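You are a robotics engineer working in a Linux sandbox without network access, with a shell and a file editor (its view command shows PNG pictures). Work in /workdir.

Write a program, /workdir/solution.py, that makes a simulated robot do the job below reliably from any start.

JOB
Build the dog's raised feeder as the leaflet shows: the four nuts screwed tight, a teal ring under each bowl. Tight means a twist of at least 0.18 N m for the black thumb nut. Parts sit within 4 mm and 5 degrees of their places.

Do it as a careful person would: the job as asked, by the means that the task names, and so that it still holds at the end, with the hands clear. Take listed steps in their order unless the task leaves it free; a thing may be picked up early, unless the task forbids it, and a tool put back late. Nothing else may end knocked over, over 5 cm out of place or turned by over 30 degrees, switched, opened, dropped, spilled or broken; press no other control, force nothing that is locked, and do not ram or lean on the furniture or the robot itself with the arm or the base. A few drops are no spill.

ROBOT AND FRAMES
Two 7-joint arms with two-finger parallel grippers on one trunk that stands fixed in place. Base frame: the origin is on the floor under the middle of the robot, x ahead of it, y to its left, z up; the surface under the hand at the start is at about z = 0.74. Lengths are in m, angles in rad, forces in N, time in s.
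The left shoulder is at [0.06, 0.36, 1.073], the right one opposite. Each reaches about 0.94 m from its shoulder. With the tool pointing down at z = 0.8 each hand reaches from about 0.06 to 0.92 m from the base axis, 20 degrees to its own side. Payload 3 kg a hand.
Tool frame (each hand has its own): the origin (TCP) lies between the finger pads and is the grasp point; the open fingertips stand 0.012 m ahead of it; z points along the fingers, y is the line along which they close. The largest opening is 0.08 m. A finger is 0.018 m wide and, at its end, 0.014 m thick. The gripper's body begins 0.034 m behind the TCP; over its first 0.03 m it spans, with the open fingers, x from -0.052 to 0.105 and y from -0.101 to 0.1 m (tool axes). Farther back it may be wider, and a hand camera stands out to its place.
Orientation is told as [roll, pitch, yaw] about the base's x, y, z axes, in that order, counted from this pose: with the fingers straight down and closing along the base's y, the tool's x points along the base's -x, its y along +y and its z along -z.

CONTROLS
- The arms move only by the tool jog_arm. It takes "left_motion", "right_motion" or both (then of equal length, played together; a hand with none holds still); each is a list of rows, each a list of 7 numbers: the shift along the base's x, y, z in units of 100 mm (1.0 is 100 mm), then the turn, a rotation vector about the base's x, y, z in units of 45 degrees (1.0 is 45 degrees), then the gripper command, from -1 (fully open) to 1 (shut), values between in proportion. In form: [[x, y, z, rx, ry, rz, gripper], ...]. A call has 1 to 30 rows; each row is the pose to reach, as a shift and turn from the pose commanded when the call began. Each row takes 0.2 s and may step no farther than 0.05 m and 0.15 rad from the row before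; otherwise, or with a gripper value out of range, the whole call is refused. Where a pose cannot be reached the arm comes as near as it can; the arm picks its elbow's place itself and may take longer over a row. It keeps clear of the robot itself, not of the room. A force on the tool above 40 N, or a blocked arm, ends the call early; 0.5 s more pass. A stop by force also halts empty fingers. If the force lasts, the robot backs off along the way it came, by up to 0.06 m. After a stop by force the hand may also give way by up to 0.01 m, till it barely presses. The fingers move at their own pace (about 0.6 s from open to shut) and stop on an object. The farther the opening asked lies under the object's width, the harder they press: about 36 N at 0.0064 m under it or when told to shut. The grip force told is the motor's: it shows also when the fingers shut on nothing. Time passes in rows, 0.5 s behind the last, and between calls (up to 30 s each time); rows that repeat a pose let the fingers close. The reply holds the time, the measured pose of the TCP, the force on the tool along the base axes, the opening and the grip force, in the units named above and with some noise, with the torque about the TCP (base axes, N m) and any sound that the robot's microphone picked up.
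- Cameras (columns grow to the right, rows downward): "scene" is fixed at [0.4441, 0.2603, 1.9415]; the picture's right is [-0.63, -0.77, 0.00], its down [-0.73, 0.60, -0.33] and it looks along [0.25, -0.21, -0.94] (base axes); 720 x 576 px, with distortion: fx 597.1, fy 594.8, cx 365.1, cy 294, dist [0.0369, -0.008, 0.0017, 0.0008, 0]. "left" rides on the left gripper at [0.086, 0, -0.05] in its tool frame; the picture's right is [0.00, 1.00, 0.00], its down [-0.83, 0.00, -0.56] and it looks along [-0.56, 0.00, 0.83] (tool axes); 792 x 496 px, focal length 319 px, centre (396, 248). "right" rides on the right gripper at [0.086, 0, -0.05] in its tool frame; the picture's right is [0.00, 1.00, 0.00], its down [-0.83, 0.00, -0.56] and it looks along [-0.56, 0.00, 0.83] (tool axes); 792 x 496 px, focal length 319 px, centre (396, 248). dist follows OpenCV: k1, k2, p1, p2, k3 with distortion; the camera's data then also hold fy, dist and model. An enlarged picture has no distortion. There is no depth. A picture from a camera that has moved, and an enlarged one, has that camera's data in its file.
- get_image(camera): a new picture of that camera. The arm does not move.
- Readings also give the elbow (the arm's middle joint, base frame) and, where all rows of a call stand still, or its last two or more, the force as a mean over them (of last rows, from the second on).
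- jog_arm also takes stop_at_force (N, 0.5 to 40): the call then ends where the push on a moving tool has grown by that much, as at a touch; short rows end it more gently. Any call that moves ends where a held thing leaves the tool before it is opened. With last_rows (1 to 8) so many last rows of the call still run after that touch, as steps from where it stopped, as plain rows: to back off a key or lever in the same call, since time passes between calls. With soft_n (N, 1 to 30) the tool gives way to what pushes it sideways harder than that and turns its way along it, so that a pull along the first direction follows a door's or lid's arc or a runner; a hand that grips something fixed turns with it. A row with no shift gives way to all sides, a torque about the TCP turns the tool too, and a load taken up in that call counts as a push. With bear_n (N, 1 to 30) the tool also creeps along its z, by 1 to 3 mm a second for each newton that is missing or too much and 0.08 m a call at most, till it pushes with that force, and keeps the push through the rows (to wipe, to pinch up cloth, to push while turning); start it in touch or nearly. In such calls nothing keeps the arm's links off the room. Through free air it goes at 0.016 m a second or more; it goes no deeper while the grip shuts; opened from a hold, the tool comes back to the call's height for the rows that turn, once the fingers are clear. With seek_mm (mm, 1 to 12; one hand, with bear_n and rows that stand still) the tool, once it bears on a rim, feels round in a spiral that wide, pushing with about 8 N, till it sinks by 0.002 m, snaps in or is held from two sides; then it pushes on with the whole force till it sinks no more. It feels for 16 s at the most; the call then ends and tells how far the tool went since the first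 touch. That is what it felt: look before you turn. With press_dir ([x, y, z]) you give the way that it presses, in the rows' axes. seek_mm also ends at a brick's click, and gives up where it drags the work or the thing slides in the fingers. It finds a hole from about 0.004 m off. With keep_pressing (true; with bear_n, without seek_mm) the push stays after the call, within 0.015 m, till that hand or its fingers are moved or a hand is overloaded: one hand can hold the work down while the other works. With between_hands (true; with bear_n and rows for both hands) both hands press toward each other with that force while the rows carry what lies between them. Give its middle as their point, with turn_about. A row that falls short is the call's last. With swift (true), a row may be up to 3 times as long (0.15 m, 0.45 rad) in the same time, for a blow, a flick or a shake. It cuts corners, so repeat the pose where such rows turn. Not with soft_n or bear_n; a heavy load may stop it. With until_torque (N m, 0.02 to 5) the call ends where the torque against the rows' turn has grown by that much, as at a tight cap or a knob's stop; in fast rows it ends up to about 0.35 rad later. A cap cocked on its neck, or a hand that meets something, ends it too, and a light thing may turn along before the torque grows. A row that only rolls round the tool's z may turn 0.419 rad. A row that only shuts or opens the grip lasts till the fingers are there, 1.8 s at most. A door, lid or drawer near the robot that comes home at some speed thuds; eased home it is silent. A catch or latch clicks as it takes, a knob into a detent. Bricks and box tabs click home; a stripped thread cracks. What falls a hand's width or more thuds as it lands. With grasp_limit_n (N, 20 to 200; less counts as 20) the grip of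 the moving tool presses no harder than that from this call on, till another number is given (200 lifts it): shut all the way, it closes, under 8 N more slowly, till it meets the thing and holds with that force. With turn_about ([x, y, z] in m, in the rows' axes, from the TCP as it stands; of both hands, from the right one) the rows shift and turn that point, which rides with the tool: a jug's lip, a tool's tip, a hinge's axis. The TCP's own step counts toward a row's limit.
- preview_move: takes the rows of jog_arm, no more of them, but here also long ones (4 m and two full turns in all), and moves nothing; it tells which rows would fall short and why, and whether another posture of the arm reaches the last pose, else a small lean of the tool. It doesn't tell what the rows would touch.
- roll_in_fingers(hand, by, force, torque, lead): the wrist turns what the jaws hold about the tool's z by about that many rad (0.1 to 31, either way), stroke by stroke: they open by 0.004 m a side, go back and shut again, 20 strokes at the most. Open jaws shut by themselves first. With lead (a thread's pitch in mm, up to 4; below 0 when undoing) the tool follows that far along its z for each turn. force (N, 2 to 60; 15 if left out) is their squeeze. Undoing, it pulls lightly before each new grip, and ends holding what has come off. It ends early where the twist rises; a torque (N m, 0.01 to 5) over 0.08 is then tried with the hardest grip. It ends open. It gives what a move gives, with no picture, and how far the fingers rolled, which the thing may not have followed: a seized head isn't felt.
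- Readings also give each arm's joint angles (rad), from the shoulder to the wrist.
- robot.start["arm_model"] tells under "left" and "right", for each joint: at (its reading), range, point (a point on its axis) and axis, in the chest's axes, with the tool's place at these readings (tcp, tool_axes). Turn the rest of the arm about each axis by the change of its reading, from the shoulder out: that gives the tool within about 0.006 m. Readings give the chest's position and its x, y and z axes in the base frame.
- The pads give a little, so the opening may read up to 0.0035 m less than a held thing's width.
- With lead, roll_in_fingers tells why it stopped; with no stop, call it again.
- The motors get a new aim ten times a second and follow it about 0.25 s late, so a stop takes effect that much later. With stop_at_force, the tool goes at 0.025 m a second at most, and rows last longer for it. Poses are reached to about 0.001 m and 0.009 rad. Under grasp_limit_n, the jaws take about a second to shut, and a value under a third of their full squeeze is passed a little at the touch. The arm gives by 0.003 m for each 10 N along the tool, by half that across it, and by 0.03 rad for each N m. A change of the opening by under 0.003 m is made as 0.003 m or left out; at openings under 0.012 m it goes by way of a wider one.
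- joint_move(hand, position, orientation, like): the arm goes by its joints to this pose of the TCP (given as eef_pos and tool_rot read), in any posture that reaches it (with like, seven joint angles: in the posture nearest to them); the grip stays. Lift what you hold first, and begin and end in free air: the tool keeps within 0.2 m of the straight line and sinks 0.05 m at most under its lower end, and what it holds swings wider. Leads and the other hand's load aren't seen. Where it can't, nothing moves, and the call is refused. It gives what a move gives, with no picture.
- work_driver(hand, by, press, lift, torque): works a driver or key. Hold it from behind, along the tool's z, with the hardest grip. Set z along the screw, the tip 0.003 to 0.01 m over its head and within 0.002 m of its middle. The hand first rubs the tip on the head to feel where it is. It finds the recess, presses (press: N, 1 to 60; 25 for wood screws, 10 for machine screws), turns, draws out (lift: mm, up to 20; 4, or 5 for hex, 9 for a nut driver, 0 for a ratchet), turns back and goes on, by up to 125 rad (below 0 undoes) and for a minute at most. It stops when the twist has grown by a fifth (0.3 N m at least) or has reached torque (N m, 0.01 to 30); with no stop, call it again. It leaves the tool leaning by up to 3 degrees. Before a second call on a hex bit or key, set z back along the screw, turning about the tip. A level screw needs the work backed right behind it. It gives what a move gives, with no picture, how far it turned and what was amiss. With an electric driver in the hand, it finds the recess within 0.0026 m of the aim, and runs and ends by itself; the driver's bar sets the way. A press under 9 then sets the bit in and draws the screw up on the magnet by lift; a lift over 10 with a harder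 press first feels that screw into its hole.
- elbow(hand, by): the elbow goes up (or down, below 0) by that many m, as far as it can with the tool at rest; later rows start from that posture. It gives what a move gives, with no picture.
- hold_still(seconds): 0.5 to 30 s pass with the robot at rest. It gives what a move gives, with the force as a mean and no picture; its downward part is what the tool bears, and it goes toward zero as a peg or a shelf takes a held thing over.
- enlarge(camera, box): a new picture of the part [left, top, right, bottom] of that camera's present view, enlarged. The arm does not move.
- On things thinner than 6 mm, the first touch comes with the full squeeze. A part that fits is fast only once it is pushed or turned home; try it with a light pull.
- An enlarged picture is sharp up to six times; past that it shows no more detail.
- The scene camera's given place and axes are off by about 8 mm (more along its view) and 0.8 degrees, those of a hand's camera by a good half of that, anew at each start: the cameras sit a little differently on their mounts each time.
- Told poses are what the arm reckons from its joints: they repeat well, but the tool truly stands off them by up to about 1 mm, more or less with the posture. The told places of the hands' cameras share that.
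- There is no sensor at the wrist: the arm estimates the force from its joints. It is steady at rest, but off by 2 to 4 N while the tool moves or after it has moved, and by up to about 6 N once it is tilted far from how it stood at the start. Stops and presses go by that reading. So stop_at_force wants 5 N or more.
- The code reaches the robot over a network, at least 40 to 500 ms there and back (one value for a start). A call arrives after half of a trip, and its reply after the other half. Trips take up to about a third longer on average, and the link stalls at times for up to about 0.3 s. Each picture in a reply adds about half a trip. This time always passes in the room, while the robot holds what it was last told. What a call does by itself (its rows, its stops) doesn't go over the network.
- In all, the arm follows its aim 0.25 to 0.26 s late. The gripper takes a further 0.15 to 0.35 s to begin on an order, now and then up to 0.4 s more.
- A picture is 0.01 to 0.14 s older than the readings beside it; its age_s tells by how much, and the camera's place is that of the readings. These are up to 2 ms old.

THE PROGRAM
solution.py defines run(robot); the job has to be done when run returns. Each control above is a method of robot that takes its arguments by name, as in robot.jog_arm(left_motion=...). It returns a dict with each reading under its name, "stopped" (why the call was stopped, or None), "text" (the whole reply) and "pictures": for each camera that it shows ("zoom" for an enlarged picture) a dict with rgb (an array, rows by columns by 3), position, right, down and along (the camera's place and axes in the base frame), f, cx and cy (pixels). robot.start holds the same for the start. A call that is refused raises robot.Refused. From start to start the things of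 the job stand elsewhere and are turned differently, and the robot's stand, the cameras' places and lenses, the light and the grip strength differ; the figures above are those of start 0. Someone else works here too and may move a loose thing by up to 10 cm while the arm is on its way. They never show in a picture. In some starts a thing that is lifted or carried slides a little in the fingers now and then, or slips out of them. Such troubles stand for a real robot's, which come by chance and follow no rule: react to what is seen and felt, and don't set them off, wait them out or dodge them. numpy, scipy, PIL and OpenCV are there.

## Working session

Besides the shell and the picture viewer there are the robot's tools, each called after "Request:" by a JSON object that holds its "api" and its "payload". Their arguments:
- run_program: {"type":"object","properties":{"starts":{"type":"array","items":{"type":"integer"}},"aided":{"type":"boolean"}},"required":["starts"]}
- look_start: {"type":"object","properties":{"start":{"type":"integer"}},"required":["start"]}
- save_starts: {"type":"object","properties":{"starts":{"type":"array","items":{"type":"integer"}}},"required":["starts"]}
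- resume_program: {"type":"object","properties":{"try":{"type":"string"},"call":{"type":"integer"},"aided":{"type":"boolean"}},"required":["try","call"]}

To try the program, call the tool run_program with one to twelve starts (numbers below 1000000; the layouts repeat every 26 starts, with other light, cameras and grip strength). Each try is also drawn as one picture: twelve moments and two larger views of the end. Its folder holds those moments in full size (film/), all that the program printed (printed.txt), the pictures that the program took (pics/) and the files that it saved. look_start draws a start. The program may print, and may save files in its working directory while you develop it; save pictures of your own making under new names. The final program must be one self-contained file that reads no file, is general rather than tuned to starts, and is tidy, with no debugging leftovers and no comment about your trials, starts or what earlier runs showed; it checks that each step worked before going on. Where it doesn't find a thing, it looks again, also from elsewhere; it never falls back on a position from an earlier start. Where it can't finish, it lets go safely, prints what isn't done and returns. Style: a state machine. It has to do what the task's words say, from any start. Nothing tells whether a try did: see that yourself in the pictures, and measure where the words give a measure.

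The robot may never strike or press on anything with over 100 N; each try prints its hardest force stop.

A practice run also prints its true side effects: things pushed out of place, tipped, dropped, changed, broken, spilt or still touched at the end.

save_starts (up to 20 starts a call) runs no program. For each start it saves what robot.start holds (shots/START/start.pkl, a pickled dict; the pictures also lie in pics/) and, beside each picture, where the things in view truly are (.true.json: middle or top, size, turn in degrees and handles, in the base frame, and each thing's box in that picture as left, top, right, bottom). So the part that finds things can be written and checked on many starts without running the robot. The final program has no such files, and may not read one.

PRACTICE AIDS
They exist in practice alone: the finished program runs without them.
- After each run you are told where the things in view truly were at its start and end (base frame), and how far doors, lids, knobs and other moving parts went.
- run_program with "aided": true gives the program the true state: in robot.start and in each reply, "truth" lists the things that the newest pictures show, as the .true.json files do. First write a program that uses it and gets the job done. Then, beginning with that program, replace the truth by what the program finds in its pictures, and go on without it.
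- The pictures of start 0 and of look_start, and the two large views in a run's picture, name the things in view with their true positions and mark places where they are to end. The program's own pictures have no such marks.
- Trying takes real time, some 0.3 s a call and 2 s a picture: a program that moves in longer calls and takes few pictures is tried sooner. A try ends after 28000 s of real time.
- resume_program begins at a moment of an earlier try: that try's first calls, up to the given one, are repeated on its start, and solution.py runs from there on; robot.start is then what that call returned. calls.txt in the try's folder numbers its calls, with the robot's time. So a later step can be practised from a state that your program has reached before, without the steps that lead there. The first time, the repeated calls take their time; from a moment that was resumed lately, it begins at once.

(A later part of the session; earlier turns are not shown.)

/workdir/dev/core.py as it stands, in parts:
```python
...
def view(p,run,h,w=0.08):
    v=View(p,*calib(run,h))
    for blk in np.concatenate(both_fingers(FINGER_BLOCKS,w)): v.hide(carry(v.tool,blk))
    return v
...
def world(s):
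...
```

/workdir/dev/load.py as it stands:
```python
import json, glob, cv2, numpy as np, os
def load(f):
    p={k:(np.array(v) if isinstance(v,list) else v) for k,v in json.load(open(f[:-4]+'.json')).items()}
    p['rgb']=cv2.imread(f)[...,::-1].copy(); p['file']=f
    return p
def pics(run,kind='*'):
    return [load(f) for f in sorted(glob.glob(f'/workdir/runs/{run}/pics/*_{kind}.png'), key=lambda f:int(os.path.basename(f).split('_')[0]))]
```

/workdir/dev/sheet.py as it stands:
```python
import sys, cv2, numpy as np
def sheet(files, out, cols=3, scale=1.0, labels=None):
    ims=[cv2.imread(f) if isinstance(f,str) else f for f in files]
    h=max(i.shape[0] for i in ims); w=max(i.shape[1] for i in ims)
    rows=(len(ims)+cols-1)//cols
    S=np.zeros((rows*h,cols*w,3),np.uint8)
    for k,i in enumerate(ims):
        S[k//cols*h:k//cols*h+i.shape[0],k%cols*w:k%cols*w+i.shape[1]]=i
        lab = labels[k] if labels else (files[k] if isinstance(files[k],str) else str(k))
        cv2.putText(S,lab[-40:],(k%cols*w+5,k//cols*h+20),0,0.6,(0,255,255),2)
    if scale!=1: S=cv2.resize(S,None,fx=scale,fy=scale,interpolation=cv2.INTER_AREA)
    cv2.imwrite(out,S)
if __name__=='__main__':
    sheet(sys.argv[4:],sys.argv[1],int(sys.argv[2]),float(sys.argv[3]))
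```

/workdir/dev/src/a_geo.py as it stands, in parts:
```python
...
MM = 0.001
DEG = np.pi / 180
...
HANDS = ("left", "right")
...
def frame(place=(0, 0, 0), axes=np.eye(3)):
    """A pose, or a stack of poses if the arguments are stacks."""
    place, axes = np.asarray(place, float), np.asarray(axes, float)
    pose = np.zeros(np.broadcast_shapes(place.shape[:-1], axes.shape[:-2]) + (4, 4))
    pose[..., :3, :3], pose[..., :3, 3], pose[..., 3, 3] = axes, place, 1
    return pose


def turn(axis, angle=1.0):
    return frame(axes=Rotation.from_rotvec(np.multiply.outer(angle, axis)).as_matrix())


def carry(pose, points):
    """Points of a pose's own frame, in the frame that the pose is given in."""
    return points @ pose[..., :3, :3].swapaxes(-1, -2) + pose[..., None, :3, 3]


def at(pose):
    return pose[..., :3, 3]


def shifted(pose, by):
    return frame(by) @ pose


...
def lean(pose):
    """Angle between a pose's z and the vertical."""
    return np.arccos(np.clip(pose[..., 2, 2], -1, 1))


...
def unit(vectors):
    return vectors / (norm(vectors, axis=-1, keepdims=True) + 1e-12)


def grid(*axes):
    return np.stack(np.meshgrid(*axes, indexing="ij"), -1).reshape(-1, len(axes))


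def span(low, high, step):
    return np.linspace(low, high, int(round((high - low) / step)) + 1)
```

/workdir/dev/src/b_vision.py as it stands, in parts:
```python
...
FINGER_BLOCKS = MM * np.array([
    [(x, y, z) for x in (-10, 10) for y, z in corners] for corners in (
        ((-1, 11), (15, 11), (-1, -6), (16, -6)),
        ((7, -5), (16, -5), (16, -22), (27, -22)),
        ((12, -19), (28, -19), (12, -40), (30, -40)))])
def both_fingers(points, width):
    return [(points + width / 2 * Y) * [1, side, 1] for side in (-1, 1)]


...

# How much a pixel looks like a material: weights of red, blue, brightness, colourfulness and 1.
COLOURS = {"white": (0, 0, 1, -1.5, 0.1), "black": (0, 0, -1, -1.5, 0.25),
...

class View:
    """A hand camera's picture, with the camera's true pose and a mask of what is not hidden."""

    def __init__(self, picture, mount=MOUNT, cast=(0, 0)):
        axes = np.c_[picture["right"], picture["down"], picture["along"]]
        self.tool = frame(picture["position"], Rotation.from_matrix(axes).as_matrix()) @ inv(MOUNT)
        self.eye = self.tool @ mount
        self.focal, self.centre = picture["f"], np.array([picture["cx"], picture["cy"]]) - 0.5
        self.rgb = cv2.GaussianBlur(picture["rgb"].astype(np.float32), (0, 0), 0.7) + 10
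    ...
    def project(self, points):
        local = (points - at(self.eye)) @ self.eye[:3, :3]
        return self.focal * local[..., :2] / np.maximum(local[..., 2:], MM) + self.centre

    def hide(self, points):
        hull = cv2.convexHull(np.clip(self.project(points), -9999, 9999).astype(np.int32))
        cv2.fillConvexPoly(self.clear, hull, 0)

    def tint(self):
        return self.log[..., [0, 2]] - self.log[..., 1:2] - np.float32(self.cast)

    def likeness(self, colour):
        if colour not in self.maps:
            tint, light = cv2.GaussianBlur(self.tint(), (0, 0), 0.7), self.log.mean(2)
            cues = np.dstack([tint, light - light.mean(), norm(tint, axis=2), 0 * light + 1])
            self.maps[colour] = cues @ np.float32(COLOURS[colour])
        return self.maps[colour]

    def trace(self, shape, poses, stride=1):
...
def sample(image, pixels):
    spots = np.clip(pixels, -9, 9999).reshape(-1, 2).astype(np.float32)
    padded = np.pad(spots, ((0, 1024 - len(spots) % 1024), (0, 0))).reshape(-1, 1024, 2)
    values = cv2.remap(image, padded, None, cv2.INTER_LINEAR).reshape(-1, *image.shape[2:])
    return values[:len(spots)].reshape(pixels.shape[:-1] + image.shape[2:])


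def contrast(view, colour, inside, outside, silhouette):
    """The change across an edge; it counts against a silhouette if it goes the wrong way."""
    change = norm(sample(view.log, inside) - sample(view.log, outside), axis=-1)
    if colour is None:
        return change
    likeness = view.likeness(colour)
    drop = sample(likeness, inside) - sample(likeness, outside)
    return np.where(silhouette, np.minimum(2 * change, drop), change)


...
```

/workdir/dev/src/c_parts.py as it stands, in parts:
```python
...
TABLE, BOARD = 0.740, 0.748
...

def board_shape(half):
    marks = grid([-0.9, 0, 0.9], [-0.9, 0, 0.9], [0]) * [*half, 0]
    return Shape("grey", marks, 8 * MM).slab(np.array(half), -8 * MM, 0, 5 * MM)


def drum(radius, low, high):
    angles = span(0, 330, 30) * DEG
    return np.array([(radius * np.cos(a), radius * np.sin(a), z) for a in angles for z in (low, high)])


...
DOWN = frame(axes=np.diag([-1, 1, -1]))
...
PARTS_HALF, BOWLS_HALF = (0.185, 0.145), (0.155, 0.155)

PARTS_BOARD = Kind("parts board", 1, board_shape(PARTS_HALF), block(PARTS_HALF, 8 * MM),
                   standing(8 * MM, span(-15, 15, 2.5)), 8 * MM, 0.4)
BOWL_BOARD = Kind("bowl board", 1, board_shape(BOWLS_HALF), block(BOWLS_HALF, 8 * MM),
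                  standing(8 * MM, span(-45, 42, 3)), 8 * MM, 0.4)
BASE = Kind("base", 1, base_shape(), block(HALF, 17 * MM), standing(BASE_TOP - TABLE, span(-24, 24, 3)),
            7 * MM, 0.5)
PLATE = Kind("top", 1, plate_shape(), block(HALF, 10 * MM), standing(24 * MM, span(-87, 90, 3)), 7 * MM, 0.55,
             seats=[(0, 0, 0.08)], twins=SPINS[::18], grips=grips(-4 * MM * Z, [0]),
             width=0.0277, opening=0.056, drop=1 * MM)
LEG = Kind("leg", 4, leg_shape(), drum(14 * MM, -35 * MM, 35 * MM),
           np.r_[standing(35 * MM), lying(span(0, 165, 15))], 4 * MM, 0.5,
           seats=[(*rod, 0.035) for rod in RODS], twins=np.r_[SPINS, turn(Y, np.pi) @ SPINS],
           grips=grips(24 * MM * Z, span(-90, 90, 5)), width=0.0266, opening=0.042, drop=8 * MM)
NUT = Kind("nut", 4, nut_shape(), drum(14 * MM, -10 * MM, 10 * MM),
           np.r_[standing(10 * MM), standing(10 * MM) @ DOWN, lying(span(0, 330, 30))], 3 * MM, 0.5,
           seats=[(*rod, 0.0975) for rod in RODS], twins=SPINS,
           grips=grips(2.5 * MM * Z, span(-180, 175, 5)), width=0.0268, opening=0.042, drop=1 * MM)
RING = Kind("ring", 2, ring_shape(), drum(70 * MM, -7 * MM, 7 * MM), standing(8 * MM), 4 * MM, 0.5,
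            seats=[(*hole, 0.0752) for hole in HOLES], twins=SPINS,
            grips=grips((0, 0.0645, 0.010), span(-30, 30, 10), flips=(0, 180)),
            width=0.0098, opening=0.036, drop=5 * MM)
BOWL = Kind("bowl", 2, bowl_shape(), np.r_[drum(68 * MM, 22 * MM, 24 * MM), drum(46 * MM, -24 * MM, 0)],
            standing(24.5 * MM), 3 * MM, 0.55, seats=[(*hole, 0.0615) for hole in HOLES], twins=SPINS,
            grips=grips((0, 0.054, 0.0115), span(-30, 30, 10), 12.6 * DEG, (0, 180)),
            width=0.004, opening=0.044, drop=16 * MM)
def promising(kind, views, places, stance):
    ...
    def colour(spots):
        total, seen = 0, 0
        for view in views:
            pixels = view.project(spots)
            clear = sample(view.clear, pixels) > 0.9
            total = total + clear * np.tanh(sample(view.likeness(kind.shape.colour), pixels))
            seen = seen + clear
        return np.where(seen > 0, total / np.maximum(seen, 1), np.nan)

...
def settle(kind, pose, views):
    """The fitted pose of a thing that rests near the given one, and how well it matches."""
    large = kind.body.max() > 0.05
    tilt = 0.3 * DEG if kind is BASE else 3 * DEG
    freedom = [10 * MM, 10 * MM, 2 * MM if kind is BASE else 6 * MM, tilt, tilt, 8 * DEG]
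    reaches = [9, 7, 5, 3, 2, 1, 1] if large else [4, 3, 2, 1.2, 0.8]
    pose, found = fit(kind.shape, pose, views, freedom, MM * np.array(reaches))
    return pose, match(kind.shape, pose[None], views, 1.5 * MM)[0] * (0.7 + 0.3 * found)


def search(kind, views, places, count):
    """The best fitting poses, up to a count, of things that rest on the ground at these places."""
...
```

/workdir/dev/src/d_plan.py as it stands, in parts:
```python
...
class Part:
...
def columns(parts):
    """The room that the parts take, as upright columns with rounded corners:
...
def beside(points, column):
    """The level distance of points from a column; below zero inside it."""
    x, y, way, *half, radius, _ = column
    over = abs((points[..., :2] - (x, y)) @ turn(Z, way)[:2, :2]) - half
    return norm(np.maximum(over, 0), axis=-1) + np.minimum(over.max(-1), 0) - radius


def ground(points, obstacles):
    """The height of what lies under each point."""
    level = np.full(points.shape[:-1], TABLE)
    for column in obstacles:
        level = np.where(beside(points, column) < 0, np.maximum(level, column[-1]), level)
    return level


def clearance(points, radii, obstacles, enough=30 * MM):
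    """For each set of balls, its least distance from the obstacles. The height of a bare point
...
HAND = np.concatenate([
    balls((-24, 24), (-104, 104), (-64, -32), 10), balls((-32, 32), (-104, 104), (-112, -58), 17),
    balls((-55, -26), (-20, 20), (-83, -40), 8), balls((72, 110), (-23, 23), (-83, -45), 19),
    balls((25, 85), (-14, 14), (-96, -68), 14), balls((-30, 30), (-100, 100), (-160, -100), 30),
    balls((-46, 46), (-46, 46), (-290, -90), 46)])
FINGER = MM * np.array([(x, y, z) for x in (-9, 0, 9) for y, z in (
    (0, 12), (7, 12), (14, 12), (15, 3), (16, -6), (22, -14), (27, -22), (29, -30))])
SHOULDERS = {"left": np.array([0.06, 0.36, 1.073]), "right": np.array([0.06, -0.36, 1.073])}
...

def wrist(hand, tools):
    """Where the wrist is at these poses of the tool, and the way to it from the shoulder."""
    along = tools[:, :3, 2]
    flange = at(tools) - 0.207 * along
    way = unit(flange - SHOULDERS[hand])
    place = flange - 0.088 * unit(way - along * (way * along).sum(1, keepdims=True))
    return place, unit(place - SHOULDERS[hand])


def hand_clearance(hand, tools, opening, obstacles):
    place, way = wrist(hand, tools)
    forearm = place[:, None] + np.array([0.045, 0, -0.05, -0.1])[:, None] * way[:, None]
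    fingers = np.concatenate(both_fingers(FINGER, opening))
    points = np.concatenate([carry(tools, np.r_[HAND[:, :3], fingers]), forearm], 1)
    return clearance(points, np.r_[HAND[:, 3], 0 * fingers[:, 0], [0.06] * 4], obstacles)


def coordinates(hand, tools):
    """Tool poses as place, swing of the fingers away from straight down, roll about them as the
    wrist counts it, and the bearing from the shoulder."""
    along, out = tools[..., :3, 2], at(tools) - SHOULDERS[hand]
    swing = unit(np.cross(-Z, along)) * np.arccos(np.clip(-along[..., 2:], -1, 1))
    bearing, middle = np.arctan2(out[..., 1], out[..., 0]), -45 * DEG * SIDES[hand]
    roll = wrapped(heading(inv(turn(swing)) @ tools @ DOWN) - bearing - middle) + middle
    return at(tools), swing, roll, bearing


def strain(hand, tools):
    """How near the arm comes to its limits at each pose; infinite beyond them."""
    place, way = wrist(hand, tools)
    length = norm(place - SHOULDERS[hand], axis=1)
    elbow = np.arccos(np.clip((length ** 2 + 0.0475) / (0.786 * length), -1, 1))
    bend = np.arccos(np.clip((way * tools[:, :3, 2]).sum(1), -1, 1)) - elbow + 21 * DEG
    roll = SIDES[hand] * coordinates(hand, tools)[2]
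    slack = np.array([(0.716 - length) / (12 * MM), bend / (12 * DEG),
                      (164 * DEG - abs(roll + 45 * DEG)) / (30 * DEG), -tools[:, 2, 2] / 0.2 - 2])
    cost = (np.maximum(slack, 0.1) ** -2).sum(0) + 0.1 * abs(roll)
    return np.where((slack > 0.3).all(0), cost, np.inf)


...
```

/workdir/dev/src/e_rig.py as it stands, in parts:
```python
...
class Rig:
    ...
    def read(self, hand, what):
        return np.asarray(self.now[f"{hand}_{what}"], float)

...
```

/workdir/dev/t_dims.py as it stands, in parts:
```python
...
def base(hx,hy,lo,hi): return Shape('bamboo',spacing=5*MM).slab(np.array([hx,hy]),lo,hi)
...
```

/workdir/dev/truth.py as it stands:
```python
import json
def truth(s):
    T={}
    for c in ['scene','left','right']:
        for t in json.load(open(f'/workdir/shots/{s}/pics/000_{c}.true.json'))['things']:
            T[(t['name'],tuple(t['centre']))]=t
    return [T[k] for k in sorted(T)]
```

View /workdir/dev/s1.png

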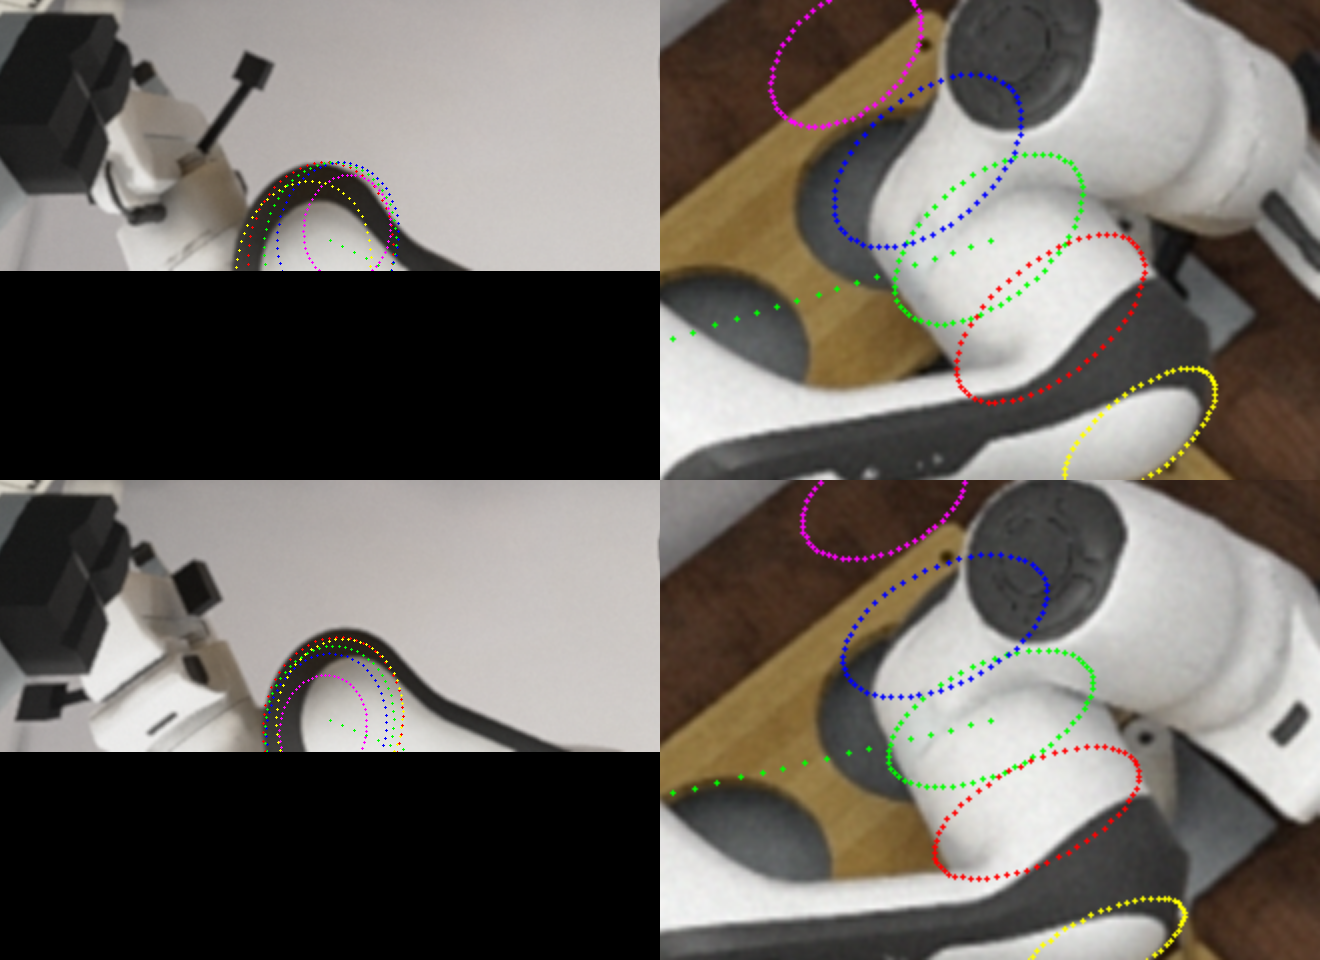

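```bash
cd /workdir/dev; python3 - <<'E'
p='src/d_plan.py'; s=open(p).read()
a=s.index('def wrist('); b=s.index('def coordinates')
s=s[:a]+'''WRIST = MM * np.array([(0, y, 0, 52) for y in (-80, -55, -30, -5)] + [(0, 20, 0, 42)]
                      + [(x, -90, 0, 36) for x in (-50, -80, -110, -140)])


def wrist(hand, tools):
    """The wrist's pose at these poses of the tool: x leads away from the shoulder, y along its joint."""
    along = tools[:, :3, 2]
    flange = at(tools) - 0.207 * along
    joint = unit(np.cross(flange - SHOULDERS[hand], along))
    place = flange - 0.088 * np.cross(along, joint)
    way = unit(place - SHOULDERS[hand])
    return frame(place, np.stack([way, joint, np.cross(way, joint)], -1))


def hand_clearance(hand, tools, opening, obstacles):
    fingers = np.concatenate(both_fingers(FINGER, opening))
    points = [carry(tools, np.r_[HAND[:, :3], fingers]), carry(wrist(hand, tools), WRIST[:, :3])]
    return clearance(np.concatenate(points, 1), np.r_[HAND[:, 3], 0 * fingers[:, 0], WRIST[:, 3]], obstacles)


'''+s[b:]
s=s.replace('''    place, way = wrist(hand, tools)
    length = norm(place - SHOULDERS[hand], axis=1)''','''    wrists = wrist(hand, tools)
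    length, way = norm(at(wrists) - SHOULDERS[hand], axis=1), wrists[:, :3, 0]''').replace("(0.716 - length) / (12 * MM)","(0.7205 - length) / (10 * MM)")
open(p,'w').write(s)
E
cat > t_far.py <<'E'
from core import *
print(wrist('left',(frame((.9,.36,.8))@turn(Y,-.6)@DOWN)[None]).round(2))
for s in (3,6,8,12,20,25,5,11,17,24,16,14):
    P=world(s); base=P[0]
    for p in P:
        if p.kind in (LEG,NUT) and at(p.pose)[0]>(0.9 if p.kind is NUT else 0.94):
            c=at(p.pose); az=np.arctan2(c[1]-.36,c[0]-.06)
            others=[q for q in P[1:] if q is not p and not (q.kind is LEG and p.kind is NUT) and not (q.kind is LEG and at(q.pose)[0]<0.92)]
            print(s,p.kind.name,c[:2])
            for short in (0,.005,.010):
                G=grid(span(15,55,2.5),span(-40,40,5),[0,180],[.0055,.007,.0085] if p.kind is NUT else [.028,.031])
                tools=frame(c+G[:,3:]*Z)@turn(Z,az+G[:,1]*DEG)@frame(-short*X)@turn(Y,-G[:,0]*DEG)@turn(Z,G[:,2]*DEG)@DOWN
                ok=np.isfinite(strain('left',tools)); o='   short %2d'%(short*1e3)
                for dx in (0,.03,.045,.06,.075,.09,.11):
                    if not ok.any(): break
                    b=Part(BASE,shifted(base.pose,-dx*X))
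                    r=hand_clearance('left',tools[ok],p.kind.opening,columns([b]+others)); i=r.argmax()
                    o+=' | %3.0f t%2.0f d%3.0f %s'%(r[i]*1e3,*G[ok][i][:2],'U' if G[ok][i][2] else 'D')
                print(o)
E
python3 t_far.py
```

```text
[[[ 0.97  0.    0.23  0.71]
  [ 0.    1.   -0.    0.36]
  [-0.23  0.    0.97  0.92]
  [ 0.    0.    0.    1.  ]]]
3 nut [0.934 0.221]
   short  0 |  -0 t42 d-10 U |  11 t45 d  0 U |  11 t45 d  0 U |   8 t45 d 20 U |  -0 t48 d 10 U |  -0 t48 d 10 U |  -0 t48 d 10 U
   short  5 |   3 t35 d -5 U |  11 t45 d  0 U |  11 t45 d  0 U |  11 t42 d 20 U |  11 t42 d 25 U |  10 t45 d 30 U |  10 t42 d 25 U
   short 10 |   4 t32 d -5 U |  11 t45 d 35 U |  11 t45 d  0 U |  11 t45 d  0 U |  11 t45 d 35 U |  11 t45 d 35 U |  11 t45 d 35 U
6 nut [0.929 0.22 ]
   short  0 |  -0 t38 d 15 U |   4 t35 d 10 U |   8 t45 d 20 U |  -0 t35 d-10 D |  -0 t35 d-10 D |  -0 t35 d-10 D |  -0 t35 d-10 D
   short  5 |  -0 t35 d-10 U |   9 t32 d 15 U |   9 t40 d 20 U |   3 t45 d 35 U |  -0 t35 d-20 D |  -0 t35 d-20 D |  -0 t35 d-20 D
   short 10 |  -0 t35 d-25 D |  10 t30 d 15 U |  11 t32 d 25 U |   5 t40 d 35 U |   7 t48 d 40 U |   0 t48 d 40 U |  -0 t48 d 30 U
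8 nut [0.928 0.244]
   short  0 |  -0 t40 d 30 U |  11 t32 d-15 U |   7 t42 d-10 U |   1 t50 d-10 U |  -0 t35 d-20 D |  -0 t35 d-20 D |  -0 t35 d-20 D
   short  5 |  -0 t30 d  5 U |  11 t30 d-15 U |   8 t40 d-15 U |   4 t48 d-10 U |  -0 t48 d 30 U |  -0 t48 d 30 U |  -0 t48 d 30 U
   short 10 |  -0 t35 d-35 D |  10 t25 d  0 U |  10 t35 d-15 U |   6 t45 d-10 U |   1 t30 d-25 D |   1 t30 d-25 D |   3 t28 d-15 D
12 nut [0.941 0.289]
   short  0 |  -0 t48 d  0 U |  11 t45 d  5 U |  11 t45 d  5 U |   9 t45 d 25 U |   3 t45 d 25 U |   1 t45 d 25 U |   6 t45 d 25 U
   short  5 |  -0 t48 d-15 U |  11 t42 d  0 U |  11 t45 d  5 U |  11 t42 d 25 U |  10 t45 d 30 U |  10 t45 d 30 U |  11 t40 d 25 U
   short 10 |   5 t30 d  0 U |  11 t30 d -5 U |  11 t45 d  5 U |  11 t45 d 35 U |  11 t45 d 35 U |  11 t45 d 35 U |  11 t45 d 35 U
20 leg [0.944 0.308]
   short  0 |  28 t32 d  5 U |  30 t32 d-15 U |  30 t32 d-15 U |  30 t32 d  5 D |  30 t32 d 10 D |  30 t32 d 10 D |  30 t32 d-15 D
   short  5 |  25 t30 d  5 U |  30 t30 d-15 U |  30 t30 d-15 U |  30 t30 d-15 D |  30 t30 d-15 D |  30 t30 d-15 D |  30 t30 d-15 D
   short 10 |  24 t28 d 10 D |  30 t28 d-15 U |  30 t28 d-15 U |  30 t28 d-15 D |  30 t28 d-15 D |  30 t28 d-15 D |  30 t28 d-15 D
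20 nut [0.925 0.256]
   short  0 |   9 t30 d-15 U |  11 t45 d-10 U |  11 t45 d-10 U |  11 t45 d-10 U |  11 t45 d-10 U |  11 t45 d 35 U |  11 t45 d 35 U
   short  5 |  11 t28 d-15 U |  11 t28 d-15 U |  11 t28 d-15 U |  11 t28 d-15 U |  11 t28 d-10 D |  11 t28 d-10 D |  11 t28 d-15 D
   short 10 |  11 t25 d-15 U |  11 t25 d-15 U |  11 t25 d-15 U |  11 t25 d-15 U |  11 t25 d-15 D |  11 t25 d-15 D |  11 t25 d-15 D
25 nut [0.918 0.323]
   short  0 |  12 t22 d  5 D |  12 t22 d-15 D |  12 t22 d-15 D |  12 t22 d-15 D |  12 t22 d-15 D |  12 t22 d-15 D |  12 t22 d-15 D
   short  5 |  12 t20 d  5 D |  12 t20 d-15 D |  12 t20 d-15 D |  12 t20 d-15 D |  12 t20 d-15 D |  12 t20 d-15 D |  12 t20 d-15 D
   short 10 |  13 t18 d  5 D |  13 t18 d-10 D |  13 t18 d-10 D |  13 t18 d-10 D |  13 t18 d-10 D |  13 t18 d-10 D |  13 t18 d-10 D
5 leg [0.951 0.229]
   short  0 |  23 t42 d  0 U |  28 t45 d 15 U |  24 t48 d 20 U |  17 t52 d 25 U |  12 t48 d 20 D |  10 t48 d 20 D |  13 t48 d 20 D
   short  5 |  30 t38 d  0 U |  30 t38 d -5 U |  30 t40 d 15 U |  30 t45 d 25 U |  30 t50 d 30 U |  28 t50 d 30 U |  29 t50 d 30 U
   short 10 |  30 t35 d -5 U |  30 t35 d-10 U |  30 t35 d -5 D |  30 t35 d  5 D |  30 t35 d 10 D |  30 t35 d 10 D |  30 t35 d  5 D
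11 leg [0.948 0.188]
   short  0
   short  5 |  14 t42 d 10 U |  27 t42 d 10 U |  19 t50 d 25 U |  12 t50 d 25 D |   5 t50 d 25 D |   1 t50 d 25 D |   1 t50 d 25 D
   short 10 |  23 t38 d  0 U |  30 t38 d  0 U |  28 t42 d 20 U |  25 t50 d 30 U |  18 t50 d 30 D |  14 t50 d 30 D |  16 t38 d 10 D
17 leg [0.954 0.248]
   short  0 |  11 t45 d-10 U |  16 t48 d-15 U |   8 t50 d-20 D |   6 t52 d-25 D |   1 t52 d-25 D |   1 t52 d-25 D |   6 t52 d-25 D
   short  5 |  17 t38 d  0 U |  27 t40 d-15 D |  21 t42 d-20 D |  19 t45 d-25 D |  17 t45 d-25 D |  17 t45 d-25 D |  20 t45 d-25 D
   short 10 |  20 t35 d-10 U |  30 t35 d-10 U |  30 t38 d-20 D |  27 t38 d-20 D |  25 t38 d-20 D |  26 t38 d-20 D |  30 t38 d-20 D
24 leg [0.944 0.225]
   short  0 |  16 t38 d 10 U |  27 t40 d-20 U |  20 t42 d-25 D |  14 t42 d-25 D |  12 t42 d-25 D |  12 t42 d-25 D |  18 t42 d-25 D
   short  5 |  16 t35 d 15 U |  30 t35 d-15 U |  28 t35 d-15 D |  23 t42 d-30 D |  21 t42 d-30 D |  22 t42 d-30 D |  26 t35 d-15 D
   short 10 |  14 t32 d 15 D |  30 t30 d -5 U |  30 t30 d -5 U |  30 t30 d -5 U |  30 t30 d -5 D |  30 t30 d -5 D |  30 t30 d -5 D
16 leg [0.943 0.294]
   short  0 |  20 t32 d-15 U |  30 t32 d-15 U |  30 t32 d-15 D |  30 t35 d-25 D |  30 t35 d-25 D |  30 t32 d-15 D |  30 t32 d-15 D
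   short  5 |  18 t32 d 25 U |  30 t30 d-15 U |  30 t30 d-15 D |  30 t30 d-15 D |  30 t30 d-15 D |  30 t30 d-15 D |  30 t30 d-15 D
   short 10 |  18 t30 d 25 D |  30 t28 d-15 U |  30 t28 d-15 U |  30 t28 d-15 D |  30 t28 d-15 D |  30 t28 d-15 D |  30 t28 d-15 D
14 leg [0.953 0.35 ]
   short  0 |  14 t38 d-20 D |  27 t35 d  5 D |  30 t35 d-10 D |  30 t35 d-10 D |  30 t35 d-10 D |  30 t35 d-10 D |  30 t35 d-10 D
   short  5 |  16 t38 d-25 D |  30 t32 d 10 D |  30 t32 d-10 D |  30 t32 d-10 D |  30 t32 d-10 D |  30 t32 d-10 D |  30 t32 d-10 D
   short 10 |  18 t38 d-30 D |  30 t30 d 10 D |  30 t30 d -5 D |  30 t30 d-15 D |  30 t30 d-15 D |  30 t30 d-15 D |  30 t30 d-15 D
```

```bash
cd /workdir/dev; python3 - <<'E'
p='core.py'; s=open(p).read()
s+='''
def survey_views(run):
    if run.startswith('011'): return [view(p,run,h) for h in HANDS for p in pics(run,h)[0:3]]
    L=pickle.load(open(f'/workdir/runs/{run}/log.pkl','rb'))['lenses']; V=[]
    for h in HANDS:
        for p in pics(run,h)[1:5]:
            v=View(p,*L[h]); V.append(v)
            for blk in np.concatenate(both_fingers(FINGER_BLOCKS,0.08)): v.hide(carry(v.tool,blk))
    return V
RUNS=sorted(r.split('/')[-1] for r in glob.glob('/workdir/runs/01[13]_*'))
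'''
open(p,'w').write(s)
E
cat > t_col.py <<'E'
from core import *
np.set_printoptions(precision=2,suppress=True,linewidth=200)
acc={k:[] for k in ('nut','hole','table','board','leg','bamboo')}
for run in RUNS:
    V=survey_views(run); P=world(int(run.split('start')[1]))
    for v in V:
        T=v.tint(); Lg=v.log.mean(2); L=Lg-Lg.mean()
        def add(k,pts):
            px=v.project(pts)
            if (sample(v.clear,px)>.9).all() and norm(pts[0]-at(v.eye))<.55: acc[k].append(np.r_[np.median(sample(T,px),0),np.median(sample(L,px))])
        for p in P:
            c=at(p.pose)
            if p.kind is NUT and lean(p.pose)<.1:
                add('nut',c+drum(.009,.01,.01)); add('hole',c+drum(.001,.01,.01)); add('table' if c[2]<.755 else 'board',c+drum(.026,-.01,-.01))
            if p.kind is LEG and lean(p.pose)<.1: add('leg',c+drum(.009,.035,.035))
            if p.kind is BASE: add('bamboo',c+drum(.04,0,0))
for k,a in acc.items():
    a=np.array(a); print(k,len(a),'R',np.percentile(a[:,0],[2,10,50,90,98]),'B',np.percentile(a[:,1],[2,10,50,90,98]),'L',np.percentile(a[:,2],[2,10,50,90,98]))
E
python3 t_col.py
```

```text
nut 266 R [-0.01 -0.    0.02  0.05  0.06] B [-0.05 -0.03  0.    0.03  0.04] L [-0.78 -0.67 -0.48 -0.2  -0.01]
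hole 267 R [-0.05 -0.02  0.03  0.1   0.15] B [-0.09 -0.06 -0.    0.04  0.07] L [-2.22 -2.1  -1.86 -1.42 -1.2 ]
table 198 R [0.17 0.24 0.31 0.37 0.38] B [-0.31 -0.29 -0.22 -0.15 -0.1 ] L [-0.7  -0.5  -0.3  -0.11 -0.02]
board 52 R [-0.03 -0.02  0.01  0.04  0.27] B [-0.17 -0.04 -0.    0.04  0.04] L [-0.41 -0.23  0.05  0.26  0.32]
leg 200 R [-0.01  0.01  0.04  0.06  0.08] B [-0.1  -0.09 -0.06 -0.02  0.  ] L [0.44 0.63 0.76 0.92 0.99]
bamboo 70 R [0.19 0.2  0.23 0.25 0.25] B [-0.54 -0.52 -0.49 -0.45 -0.42] L [0.26 0.32 0.42 0.55 0.59]
```

```bash
cd /workdir/dev; python3 - <<'E'
p='src/b_vision.py'; s=open(p).read()
a=s.index('# How much a pixel looks'); b=s.index('class View')
s=s[:a]+'''# The tests that a material passes: weights of red, blue, brightness, colourfulness and 1.
COLOURS = {"white": [(0, 0, 1, -1.5, -0.1)], "black": [(0, 0, 0, -3, 0.45), (0, 0, -1.2, 0, 0.15)],
           "bamboo": [(-2, -2, 0, 0, -0.24)], "teal": [(-1, 0, 0, 0, -0.3)], "grey": [(0, 0, 0, -2.5, 0.35)]}


'''+s[b:]
s=s.replace('''            self.maps[colour] = cues @ np.float32(COLOURS[colour])
        return self.maps[colour]
''','''            self.maps[colour] = cues @ np.float32(COLOURS[colour]).T
        return sample(self.maps[colour], pixels)
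''').replace("def likeness(self, colour):\n",'def likeness(self, colour, pixels):\n')
s=s.replace('''    likeness = view.likeness(colour)
    drop = sample(likeness, inside) - sample(likeness, outside)
    return np.where(silhouette, np.minimum(2 * change, drop), change)''','''    inner, outer = view.likeness(colour, inside), view.likeness(colour, outside)
    drop = np.minimum((inner - outer).max(-1), 2 * inner.min(-1) + 0.4)
    return np.where(silhouette, np.clip(drop, -0.1, 2 * change), change)''')
open(p,'w').write(s)
p='src/c_parts.py'; s=open(p).read()
s=s.replace("np.tanh(sample(view.likeness(kind.shape.colour), pixels))","np.tanh(view.likeness(kind.shape.colour, pixels).min(-1))")
s=s.replace("tilt = 0.3 * DEG if kind is BASE else 3 * DEG","level = kind.slab and kind is not PLATE\n    tilt = 0.3 * DEG if level else 3 * DEG").replace("2 * MM if kind is BASE else 6 * MM","2 * MM if level else 6 * MM")
open(p,'w').write(s)
E
cat > t_find.py <<'E'
from core import *
import time, sys
from multiprocessing import Pool
KINDS=[k for k in (PARTS_BOARD,BOWL_BOARD,BASE,PLATE,BOWL,RING,LEG,NUT)]
want=sys.argv[1].split(',') if len(sys.argv)>1 else [k.name for k in KINDS]
def one(run):
    V=survey_views(run); W=world(int(run.split('start')[1])); parts=[]; out=[]
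    for kind in KINDS:
        tr=[p for p in W if p.kind is kind]
        if kind.name not in want: F=[(p.pose,1) for p in tr]
        else:
            t=time.time(); sure=kind.sure; kind.sure=0.2
            places=grid(span(.52,1.0,kind.step),span(-.6,.72,kind.step),[TABLE])
            under=[p for p in parts if p.kind.slab and (p.kind.name.endswith('board') or not kind.slab)]
            if kind.seats: places[:,2]=ground(places,columns(under))
            F=search(kind,V,places,kind.count+1); kind.sure=sure
            T=[];fl=[]; err=0
            for pose,sc in F:
                d=min(tr,key=lambda c:norm(at(c.pose)-at(pose))); e=(at(pose)-at(d.pose))*1e3
                if norm(e)<12: T.append('%.2f'%sc+('!L%d'%(lean(pose)/DEG) if abs(lean(pose)-lean(d.pose))>.3 else '')); err=max(err,abs(e).max())
                else: fl.append('%.2f%s'%(sc,at(pose).round(2)))
            out.append((kind.name,'%s %.1fs e%.1f %s %s%s'%(run[9:],time.time()-t,err,' '.join(T),'MISS ' if len(T)<kind.count else '','F '+fl[0] if fl else '')))
        parts+=[Part(kind,p) for p,_ in F[:kind.count]]
        if kind in (LEG,BOWL):
            for pose,sc in F[:kind.count]:
                for v in V: v.hide(carry(pose,kind.body))
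    return out
cv2.setNumThreads(1)
R=sum(Pool(2).map(one,RUNS),[])
for k in want:
    print(k); print('\n'.join('   '+l for n,l in R if n==k))
E
export OMP_NUM_THREADS=1 OPENBLAS_NUM_THREADS=1; time python3 t_find.py "parts board,bowl board,leg,nut"
```

```text
parts board
   31 3.2s e0.0  MISS F 0.29[ 0.78 -0.22  0.75]
   37 2.7s e0.0  MISS F 0.32[ 0.77 -0.27  0.75]
   40 2.4s e0.0  MISS F 0.34[ 0.83 -0.27  0.75]
   46 3.1s e0.0  MISS F 0.31[ 0.77 -0.16  0.75]
   53 3.4s e0.0  MISS F 0.32[ 0.77 -0.27  0.75]
   55 3.6s e0.0  MISS F 0.37[ 0.78 -0.22  0.75]
   57 3.8s e0.0  MISS F 0.33[ 0.78 -0.21  0.75]
   58 3.9s e0.0  MISS F 0.32[ 0.78 -0.28  0.75]
   60 3.4s e0.0  MISS F 0.33[ 0.77 -0.27  0.75]
   64 4.6s e0.0  MISS F 0.35[ 0.65 -0.57  0.75]
   66 3.8s e0.0  MISS F 0.27[ 0.83 -0.28  0.74]
   71 3.9s e0.0  MISS F 0.30[ 0.77 -0.27  0.75]
   72 4.2s e0.0  MISS F 0.33[ 0.78 -0.17  0.75]
   73 3.2s e0.0  MISS F 0.33[ 0.77 -0.26  0.75]
   75 3.9s e0.0  MISS F 0.35[ 0.7  -0.57  0.75]
   77 2.8s e0.0  MISS F 0.30[ 0.78 -0.28  0.75]
bowl board
   31 6.3s e2.0 0.51 
   37 5.0s e1.8 0.55 
   40 5.4s e2.4 0.60 
   46 5.4s e1.0 0.58 F 0.32[ 0.65 -0.57  0.75]
   53 6.5s e1.5 0.56 
   55 7.4s e1.8 0.56 
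   57 7.4s e1.8 0.56 
   58 7.2s e1.9 0.55 
   60 6.8s e1.9 0.62 
   64 7.9s e2.0 0.52 F 0.29[ 0.81 -0.58  0.75]
   66 8.1s e1.5 0.56 
   71 7.3s e2.8 0.55 
   72 6.8s e2.2 0.59 F 0.30[ 0.7  -0.58  0.75]
   73 6.0s e1.9 0.60 
   75 7.7s e2.0 0.53 F 0.33[ 0.67 -0.58  0.75]
   77 5.9s e2.4 0.53 
leg
   31 3.2s e3.6 0.81 0.75 0.73 0.72 F 0.31[0.97 0.23 0.75]
   37 2.9s e10.5 0.79 0.67 0.47 0.37 F 0.33[0.96 0.2  0.75]
   40 2.7s e9.5 0.74 0.66 0.54 0.47 F 0.29[0.64 0.36 0.78]
   46 2.9s e4.1 0.84 0.73 0.73 0.61 F 0.34[0.59 0.41 0.78]
   53 3.8s e5.1 0.80 0.77 0.65 0.39 F 0.30[ 0.63 -0.42  0.76]
   55 4.1s e10.1 0.87 0.72 0.55 0.40 F 0.36[ 0.99 -0.04  0.77]
   57 3.9s e1.6 0.82 0.82 0.79 0.64 F 0.54[0.52 0.64 0.77]
   58 3.6s e1.4 0.81 0.74 0.58 0.48 F 0.32[ 0.61 -0.31  0.78]
   60 3.7s e8.1 0.72 0.45 0.43 0.35 F 0.35[0.59 0.33 0.77]
   64 4.0s e9.2 0.87 0.77 0.70 0.53 F 0.28[ 0.6  -0.29  0.78]
   66 3.8s e2.4 0.76 0.71 0.52 0.51 F 0.31[0.64 0.31 0.78]
   71 3.7s e3.4 0.84 0.82 0.82 0.75 F 0.54[ 0.62 -0.42  0.74]
   72 3.3s e3.0 0.90 0.88 0.86 0.62 F 0.41[0.54 0.33 0.77]
   73 3.4s e0.6 0.70 0.59 MISS F 0.34[ 0.6  -0.2   0.78]
   75 3.4s e8.1 0.86 0.82 0.64 0.45 F 0.48[0.52 0.58 0.77]
   77 3.6s e8.9 0.69 0.64 0.54 0.31 F 0.35[0.99 0.27 0.78]
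nut
   31 4.0s e1.1 0.96 0.89 0.77 0.68 F 0.76[ 0.87 -0.21  0.76]
   37 4.5s e1.8 0.81 0.77 0.74 0.68 F 0.61[ 0.86 -0.13  0.76]
   40 4.1s e5.3 0.88 0.86 0.79 0.74 F 0.54[ 0.87 -0.25  0.76]
   46 4.3s e2.0 0.91 0.87 0.66 MISS F 0.74[ 0.85 -0.18  0.76]
   53 5.5s e0.9 0.95 0.82 0.81 0.79 F 0.64[ 0.77 -0.34  0.76]
   55 5.8s e4.8 0.94 0.80 0.79 0.62 F 0.57[ 0.77 -0.31  0.76]
   57 5.7s e1.3 0.96 0.96 0.75 0.64 F 0.52[ 0.84 -0.48  0.75]
   58 5.4s e0.6 0.92 0.75 MISS F 0.79[ 0.81 -0.25  0.76]
   60 5.6s e3.3 0.89 0.84 0.78 0.76 F 0.57[ 0.83 -0.37  0.76]
   64 5.5s e1.6 0.79 0.65 0.65 MISS F 0.66[ 0.8  -0.27  0.76]
   66 5.3s e1.3 0.93 0.88 0.88 0.84 F 0.73[ 0.85 -0.41  0.76]
   71 5.2s e10.1 0.85 0.80 0.75 0.70 F 0.57[ 0.78 -0.36  0.76]
   72 4.8s e2.1 0.95 0.83 0.80 MISS F 0.51[ 0.84 -0.29  0.76]
   73 4.6s e2.4 0.79 0.70 0.68 MISS F 0.70[ 0.84 -0.25  0.76]
   75 4.5s e1.1 1.00 1.00 0.94 0.79 F 0.69[ 0.86 -0.17  0.76]
   77 4.6s e2.6 0.98 0.73!L83 0.65 MISS F 0.73[ 0.8  -0.24  0.76]
real	2m35.399s
user	5m2.059s
sys	0m1.228s
```

```bash
cd /workdir/dev; python3 - <<'E'
p='src/b_vision.py'; s=open(p).read()
s=s.replace('"white": [(0, 0, 1, -1.5, -0.1)]','"white": [(0, 0, 1, -1.5, 0.3)]')
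open(p,'w').write(s)
p='src/c_parts.py'; s=open(p).read()
s=s.replace('''def board_shape(half):
    marks = grid([-0.9, 0, 0.9], [-0.9, 0, 0.9], [0]) * [*half, 0]
''','''def board_shape(half, rows):
    marks = grid([-0.9, 0, 0.9], rows, [0]) * [*half, 0]
''').replace("board_shape(PARTS_HALF)","board_shape(PARTS_HALF, [-0.9, -0.6])").replace("board_shape(BOWLS_HALF)","board_shape(BOWLS_HALF, [-0.9, 0, 0.9])")
s=s.replace("span(-15, 15, 2.5)), 8 * MM, 0.4","span(-15, 15, 3)), 10 * MM, 0.4").replace("span(-45, 42, 3)), 8 * MM, 0.4","span(-45, 41, 4)), 10 * MM, 0.4")
open(p,'w').write(s)
p='t_find.py'; s=open(p).read()
s=s.replace("            F=search(","""            for col in columns([p for p in parts if p.kind in (BOWL,LEG,NUT) or p.kind is BASE and kind is PLATE]): places=places[beside(places,col)>0.01]
            F=search(""")
open(p,'w').write(s)
E
time python3 t_find.py "parts board,leg,nut"
```

```text
parts board
   31 2.8s e1.2 0.39 F 0.29[ 0.78 -0.22  0.75]
   37 2.7s e0.6 0.42 F 0.30[ 0.77 -0.29  0.75]
   40 3.0s e1.7 0.48 F 0.34[ 0.83 -0.27  0.75]
   46 2.9s e1.2 0.45 F 0.27[ 0.92 -0.56  0.75]
   53 4.1s e0.7 0.40 F 0.32[ 0.77 -0.27  0.75]
   55 4.1s e1.4 0.40 F 0.37[ 0.78 -0.22  0.75]
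   57 4.3s e1.3 0.41 F 0.33[ 0.78 -0.21  0.75]
   58 4.3s e0.6 0.42 F 0.32[ 0.78 -0.28  0.75]
   60 3.8s e1.1 0.39 F 0.34[ 0.77 -0.26  0.75]
   64 4.3s e0.7 0.44 F 0.35[ 0.69 -0.57  0.75]
   66 4.3s e1.6 0.40 F 0.27[ 0.82 -0.26  0.75]
   71 3.9s e2.2 0.45 F 0.30[ 0.77 -0.27  0.75]
   72 3.9s e0.9 0.46 F 0.33[ 0.69 -0.57  0.75]
   73 3.6s e0.3 0.41 F 0.35[ 0.77 -0.26  0.75]
   75 4.1s e1.2 0.46 F 0.35[ 0.7  -0.57  0.75]
   77 3.5s e0.9 0.36 F 0.31[ 0.78 -0.27  0.75]
leg
   31 2.8s e3.2 0.95 0.81 0.81 0.76 F 0.36[0.97 0.23 0.75]
   37 3.0s e3.1 0.82 0.73 0.72 0.56 F 0.36[0.96 0.2  0.75]
   40 2.9s e3.5 0.94 0.81 0.80 0.58 F 0.33[ 0.93 -0.25  0.77]
   46 2.9s e3.8 0.95 0.92 0.74 0.73 F 0.39[ 0.52 -0.16  0.78]
   53 3.9s e2.1 0.85 0.81 0.68 0.62 F 0.74[0.52 0.57 0.75]
   55 3.7s e5.9 0.93 0.79 0.78 0.59 F 0.59[0.52 0.66 0.74]
   57 3.7s e1.6 0.96 0.84 0.83 0.71 F 0.54[0.52 0.64 0.77]
   58 4.0s e1.5 0.99 0.97 0.70 0.54 F 0.47[0.52 0.65 0.75]
   60 3.8s e2.4 0.80 0.73 0.64 0.57 F 0.37[0.59 0.33 0.78]
   64 3.9s e0.9 1.00 0.81 0.77 0.74 F 0.34[0.53 0.72 0.78]
   66 4.0s e3.2 0.96 0.77 0.74 0.58 F 0.36[0.64 0.31 0.78]
   71 4.0s e3.4 0.95 0.95 0.91 0.84 F 0.43[ 1.01 -0.08  0.77]
   72 3.5s e2.7 1.00 0.93 0.87 0.68 F 0.44[0.54 0.33 0.77]
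   73 3.4s e3.3 0.76 0.67 0.59 MISS F 0.53[0.52 0.64 0.75]
   75 3.7s e3.1 0.96 0.87 0.82 0.79 F 0.58[0.52 0.72 0.76]
   77 3.7s e2.4 0.89 0.75 0.71 0.67 F 0.37[0.99 0.27 0.78]
nut
   31 3.7s e1.1 0.96 0.89 0.77 0.68 
   37 4.0s e1.8 0.81 0.77 0.74 0.68 F 0.57[0.92 0.37 0.76]
   40 3.8s e9.7 0.88 0.86 0.79 0.48 F 0.48[ 0.91 -0.53  0.75]
   46 4.0s e2.2 0.90 0.87 0.66 0.59 F 0.53[ 0.9  -0.43  0.75]
   53 5.3s e0.9 0.98 0.82 0.81 0.79 F 0.46[0.9  0.38 0.76]
   55 5.6s e4.8 0.94 0.80 0.79 0.62 
   57 5.1s e1.3 0.96 0.96 0.75 0.64 F 0.52[ 0.84 -0.48  0.75]
   58 5.4s e2.2 0.93 0.75 0.61 0.58 F 0.55[0.91 0.39 0.76]
   60 5.8s e3.3 0.89 0.84 0.78 0.76 
   64 5.6s e1.7 0.79 0.65 0.65 0.62 F 0.49[0.91 0.48 0.76]
   66 5.7s e1.8 0.93 0.89 0.88 0.84 F 0.53[ 0.9  -0.53  0.76]
   71 5.1s e3.0 0.98 0.85 0.80 0.75 F 0.42[0.9  0.38 0.76]
   72 4.8s e6.3 0.95 0.83 0.80 0.55 F 0.45[ 0.9  -0.43  0.75]
   73 5.0s e2.5 0.79 0.70 0.68 0.44!L85 F 0.52[0.91 0.37 0.76]
   75 5.1s e1.1 1.00 1.00 0.94 0.79 F 0.55[0.93 0.48 0.75]
   77 4.8s e2.1 0.98 0.84 0.67 0.65 F 0.43[0.79 0.39 0.77]
real	1m42.973s
user	3m20.447s
sys	0m0.731s
```

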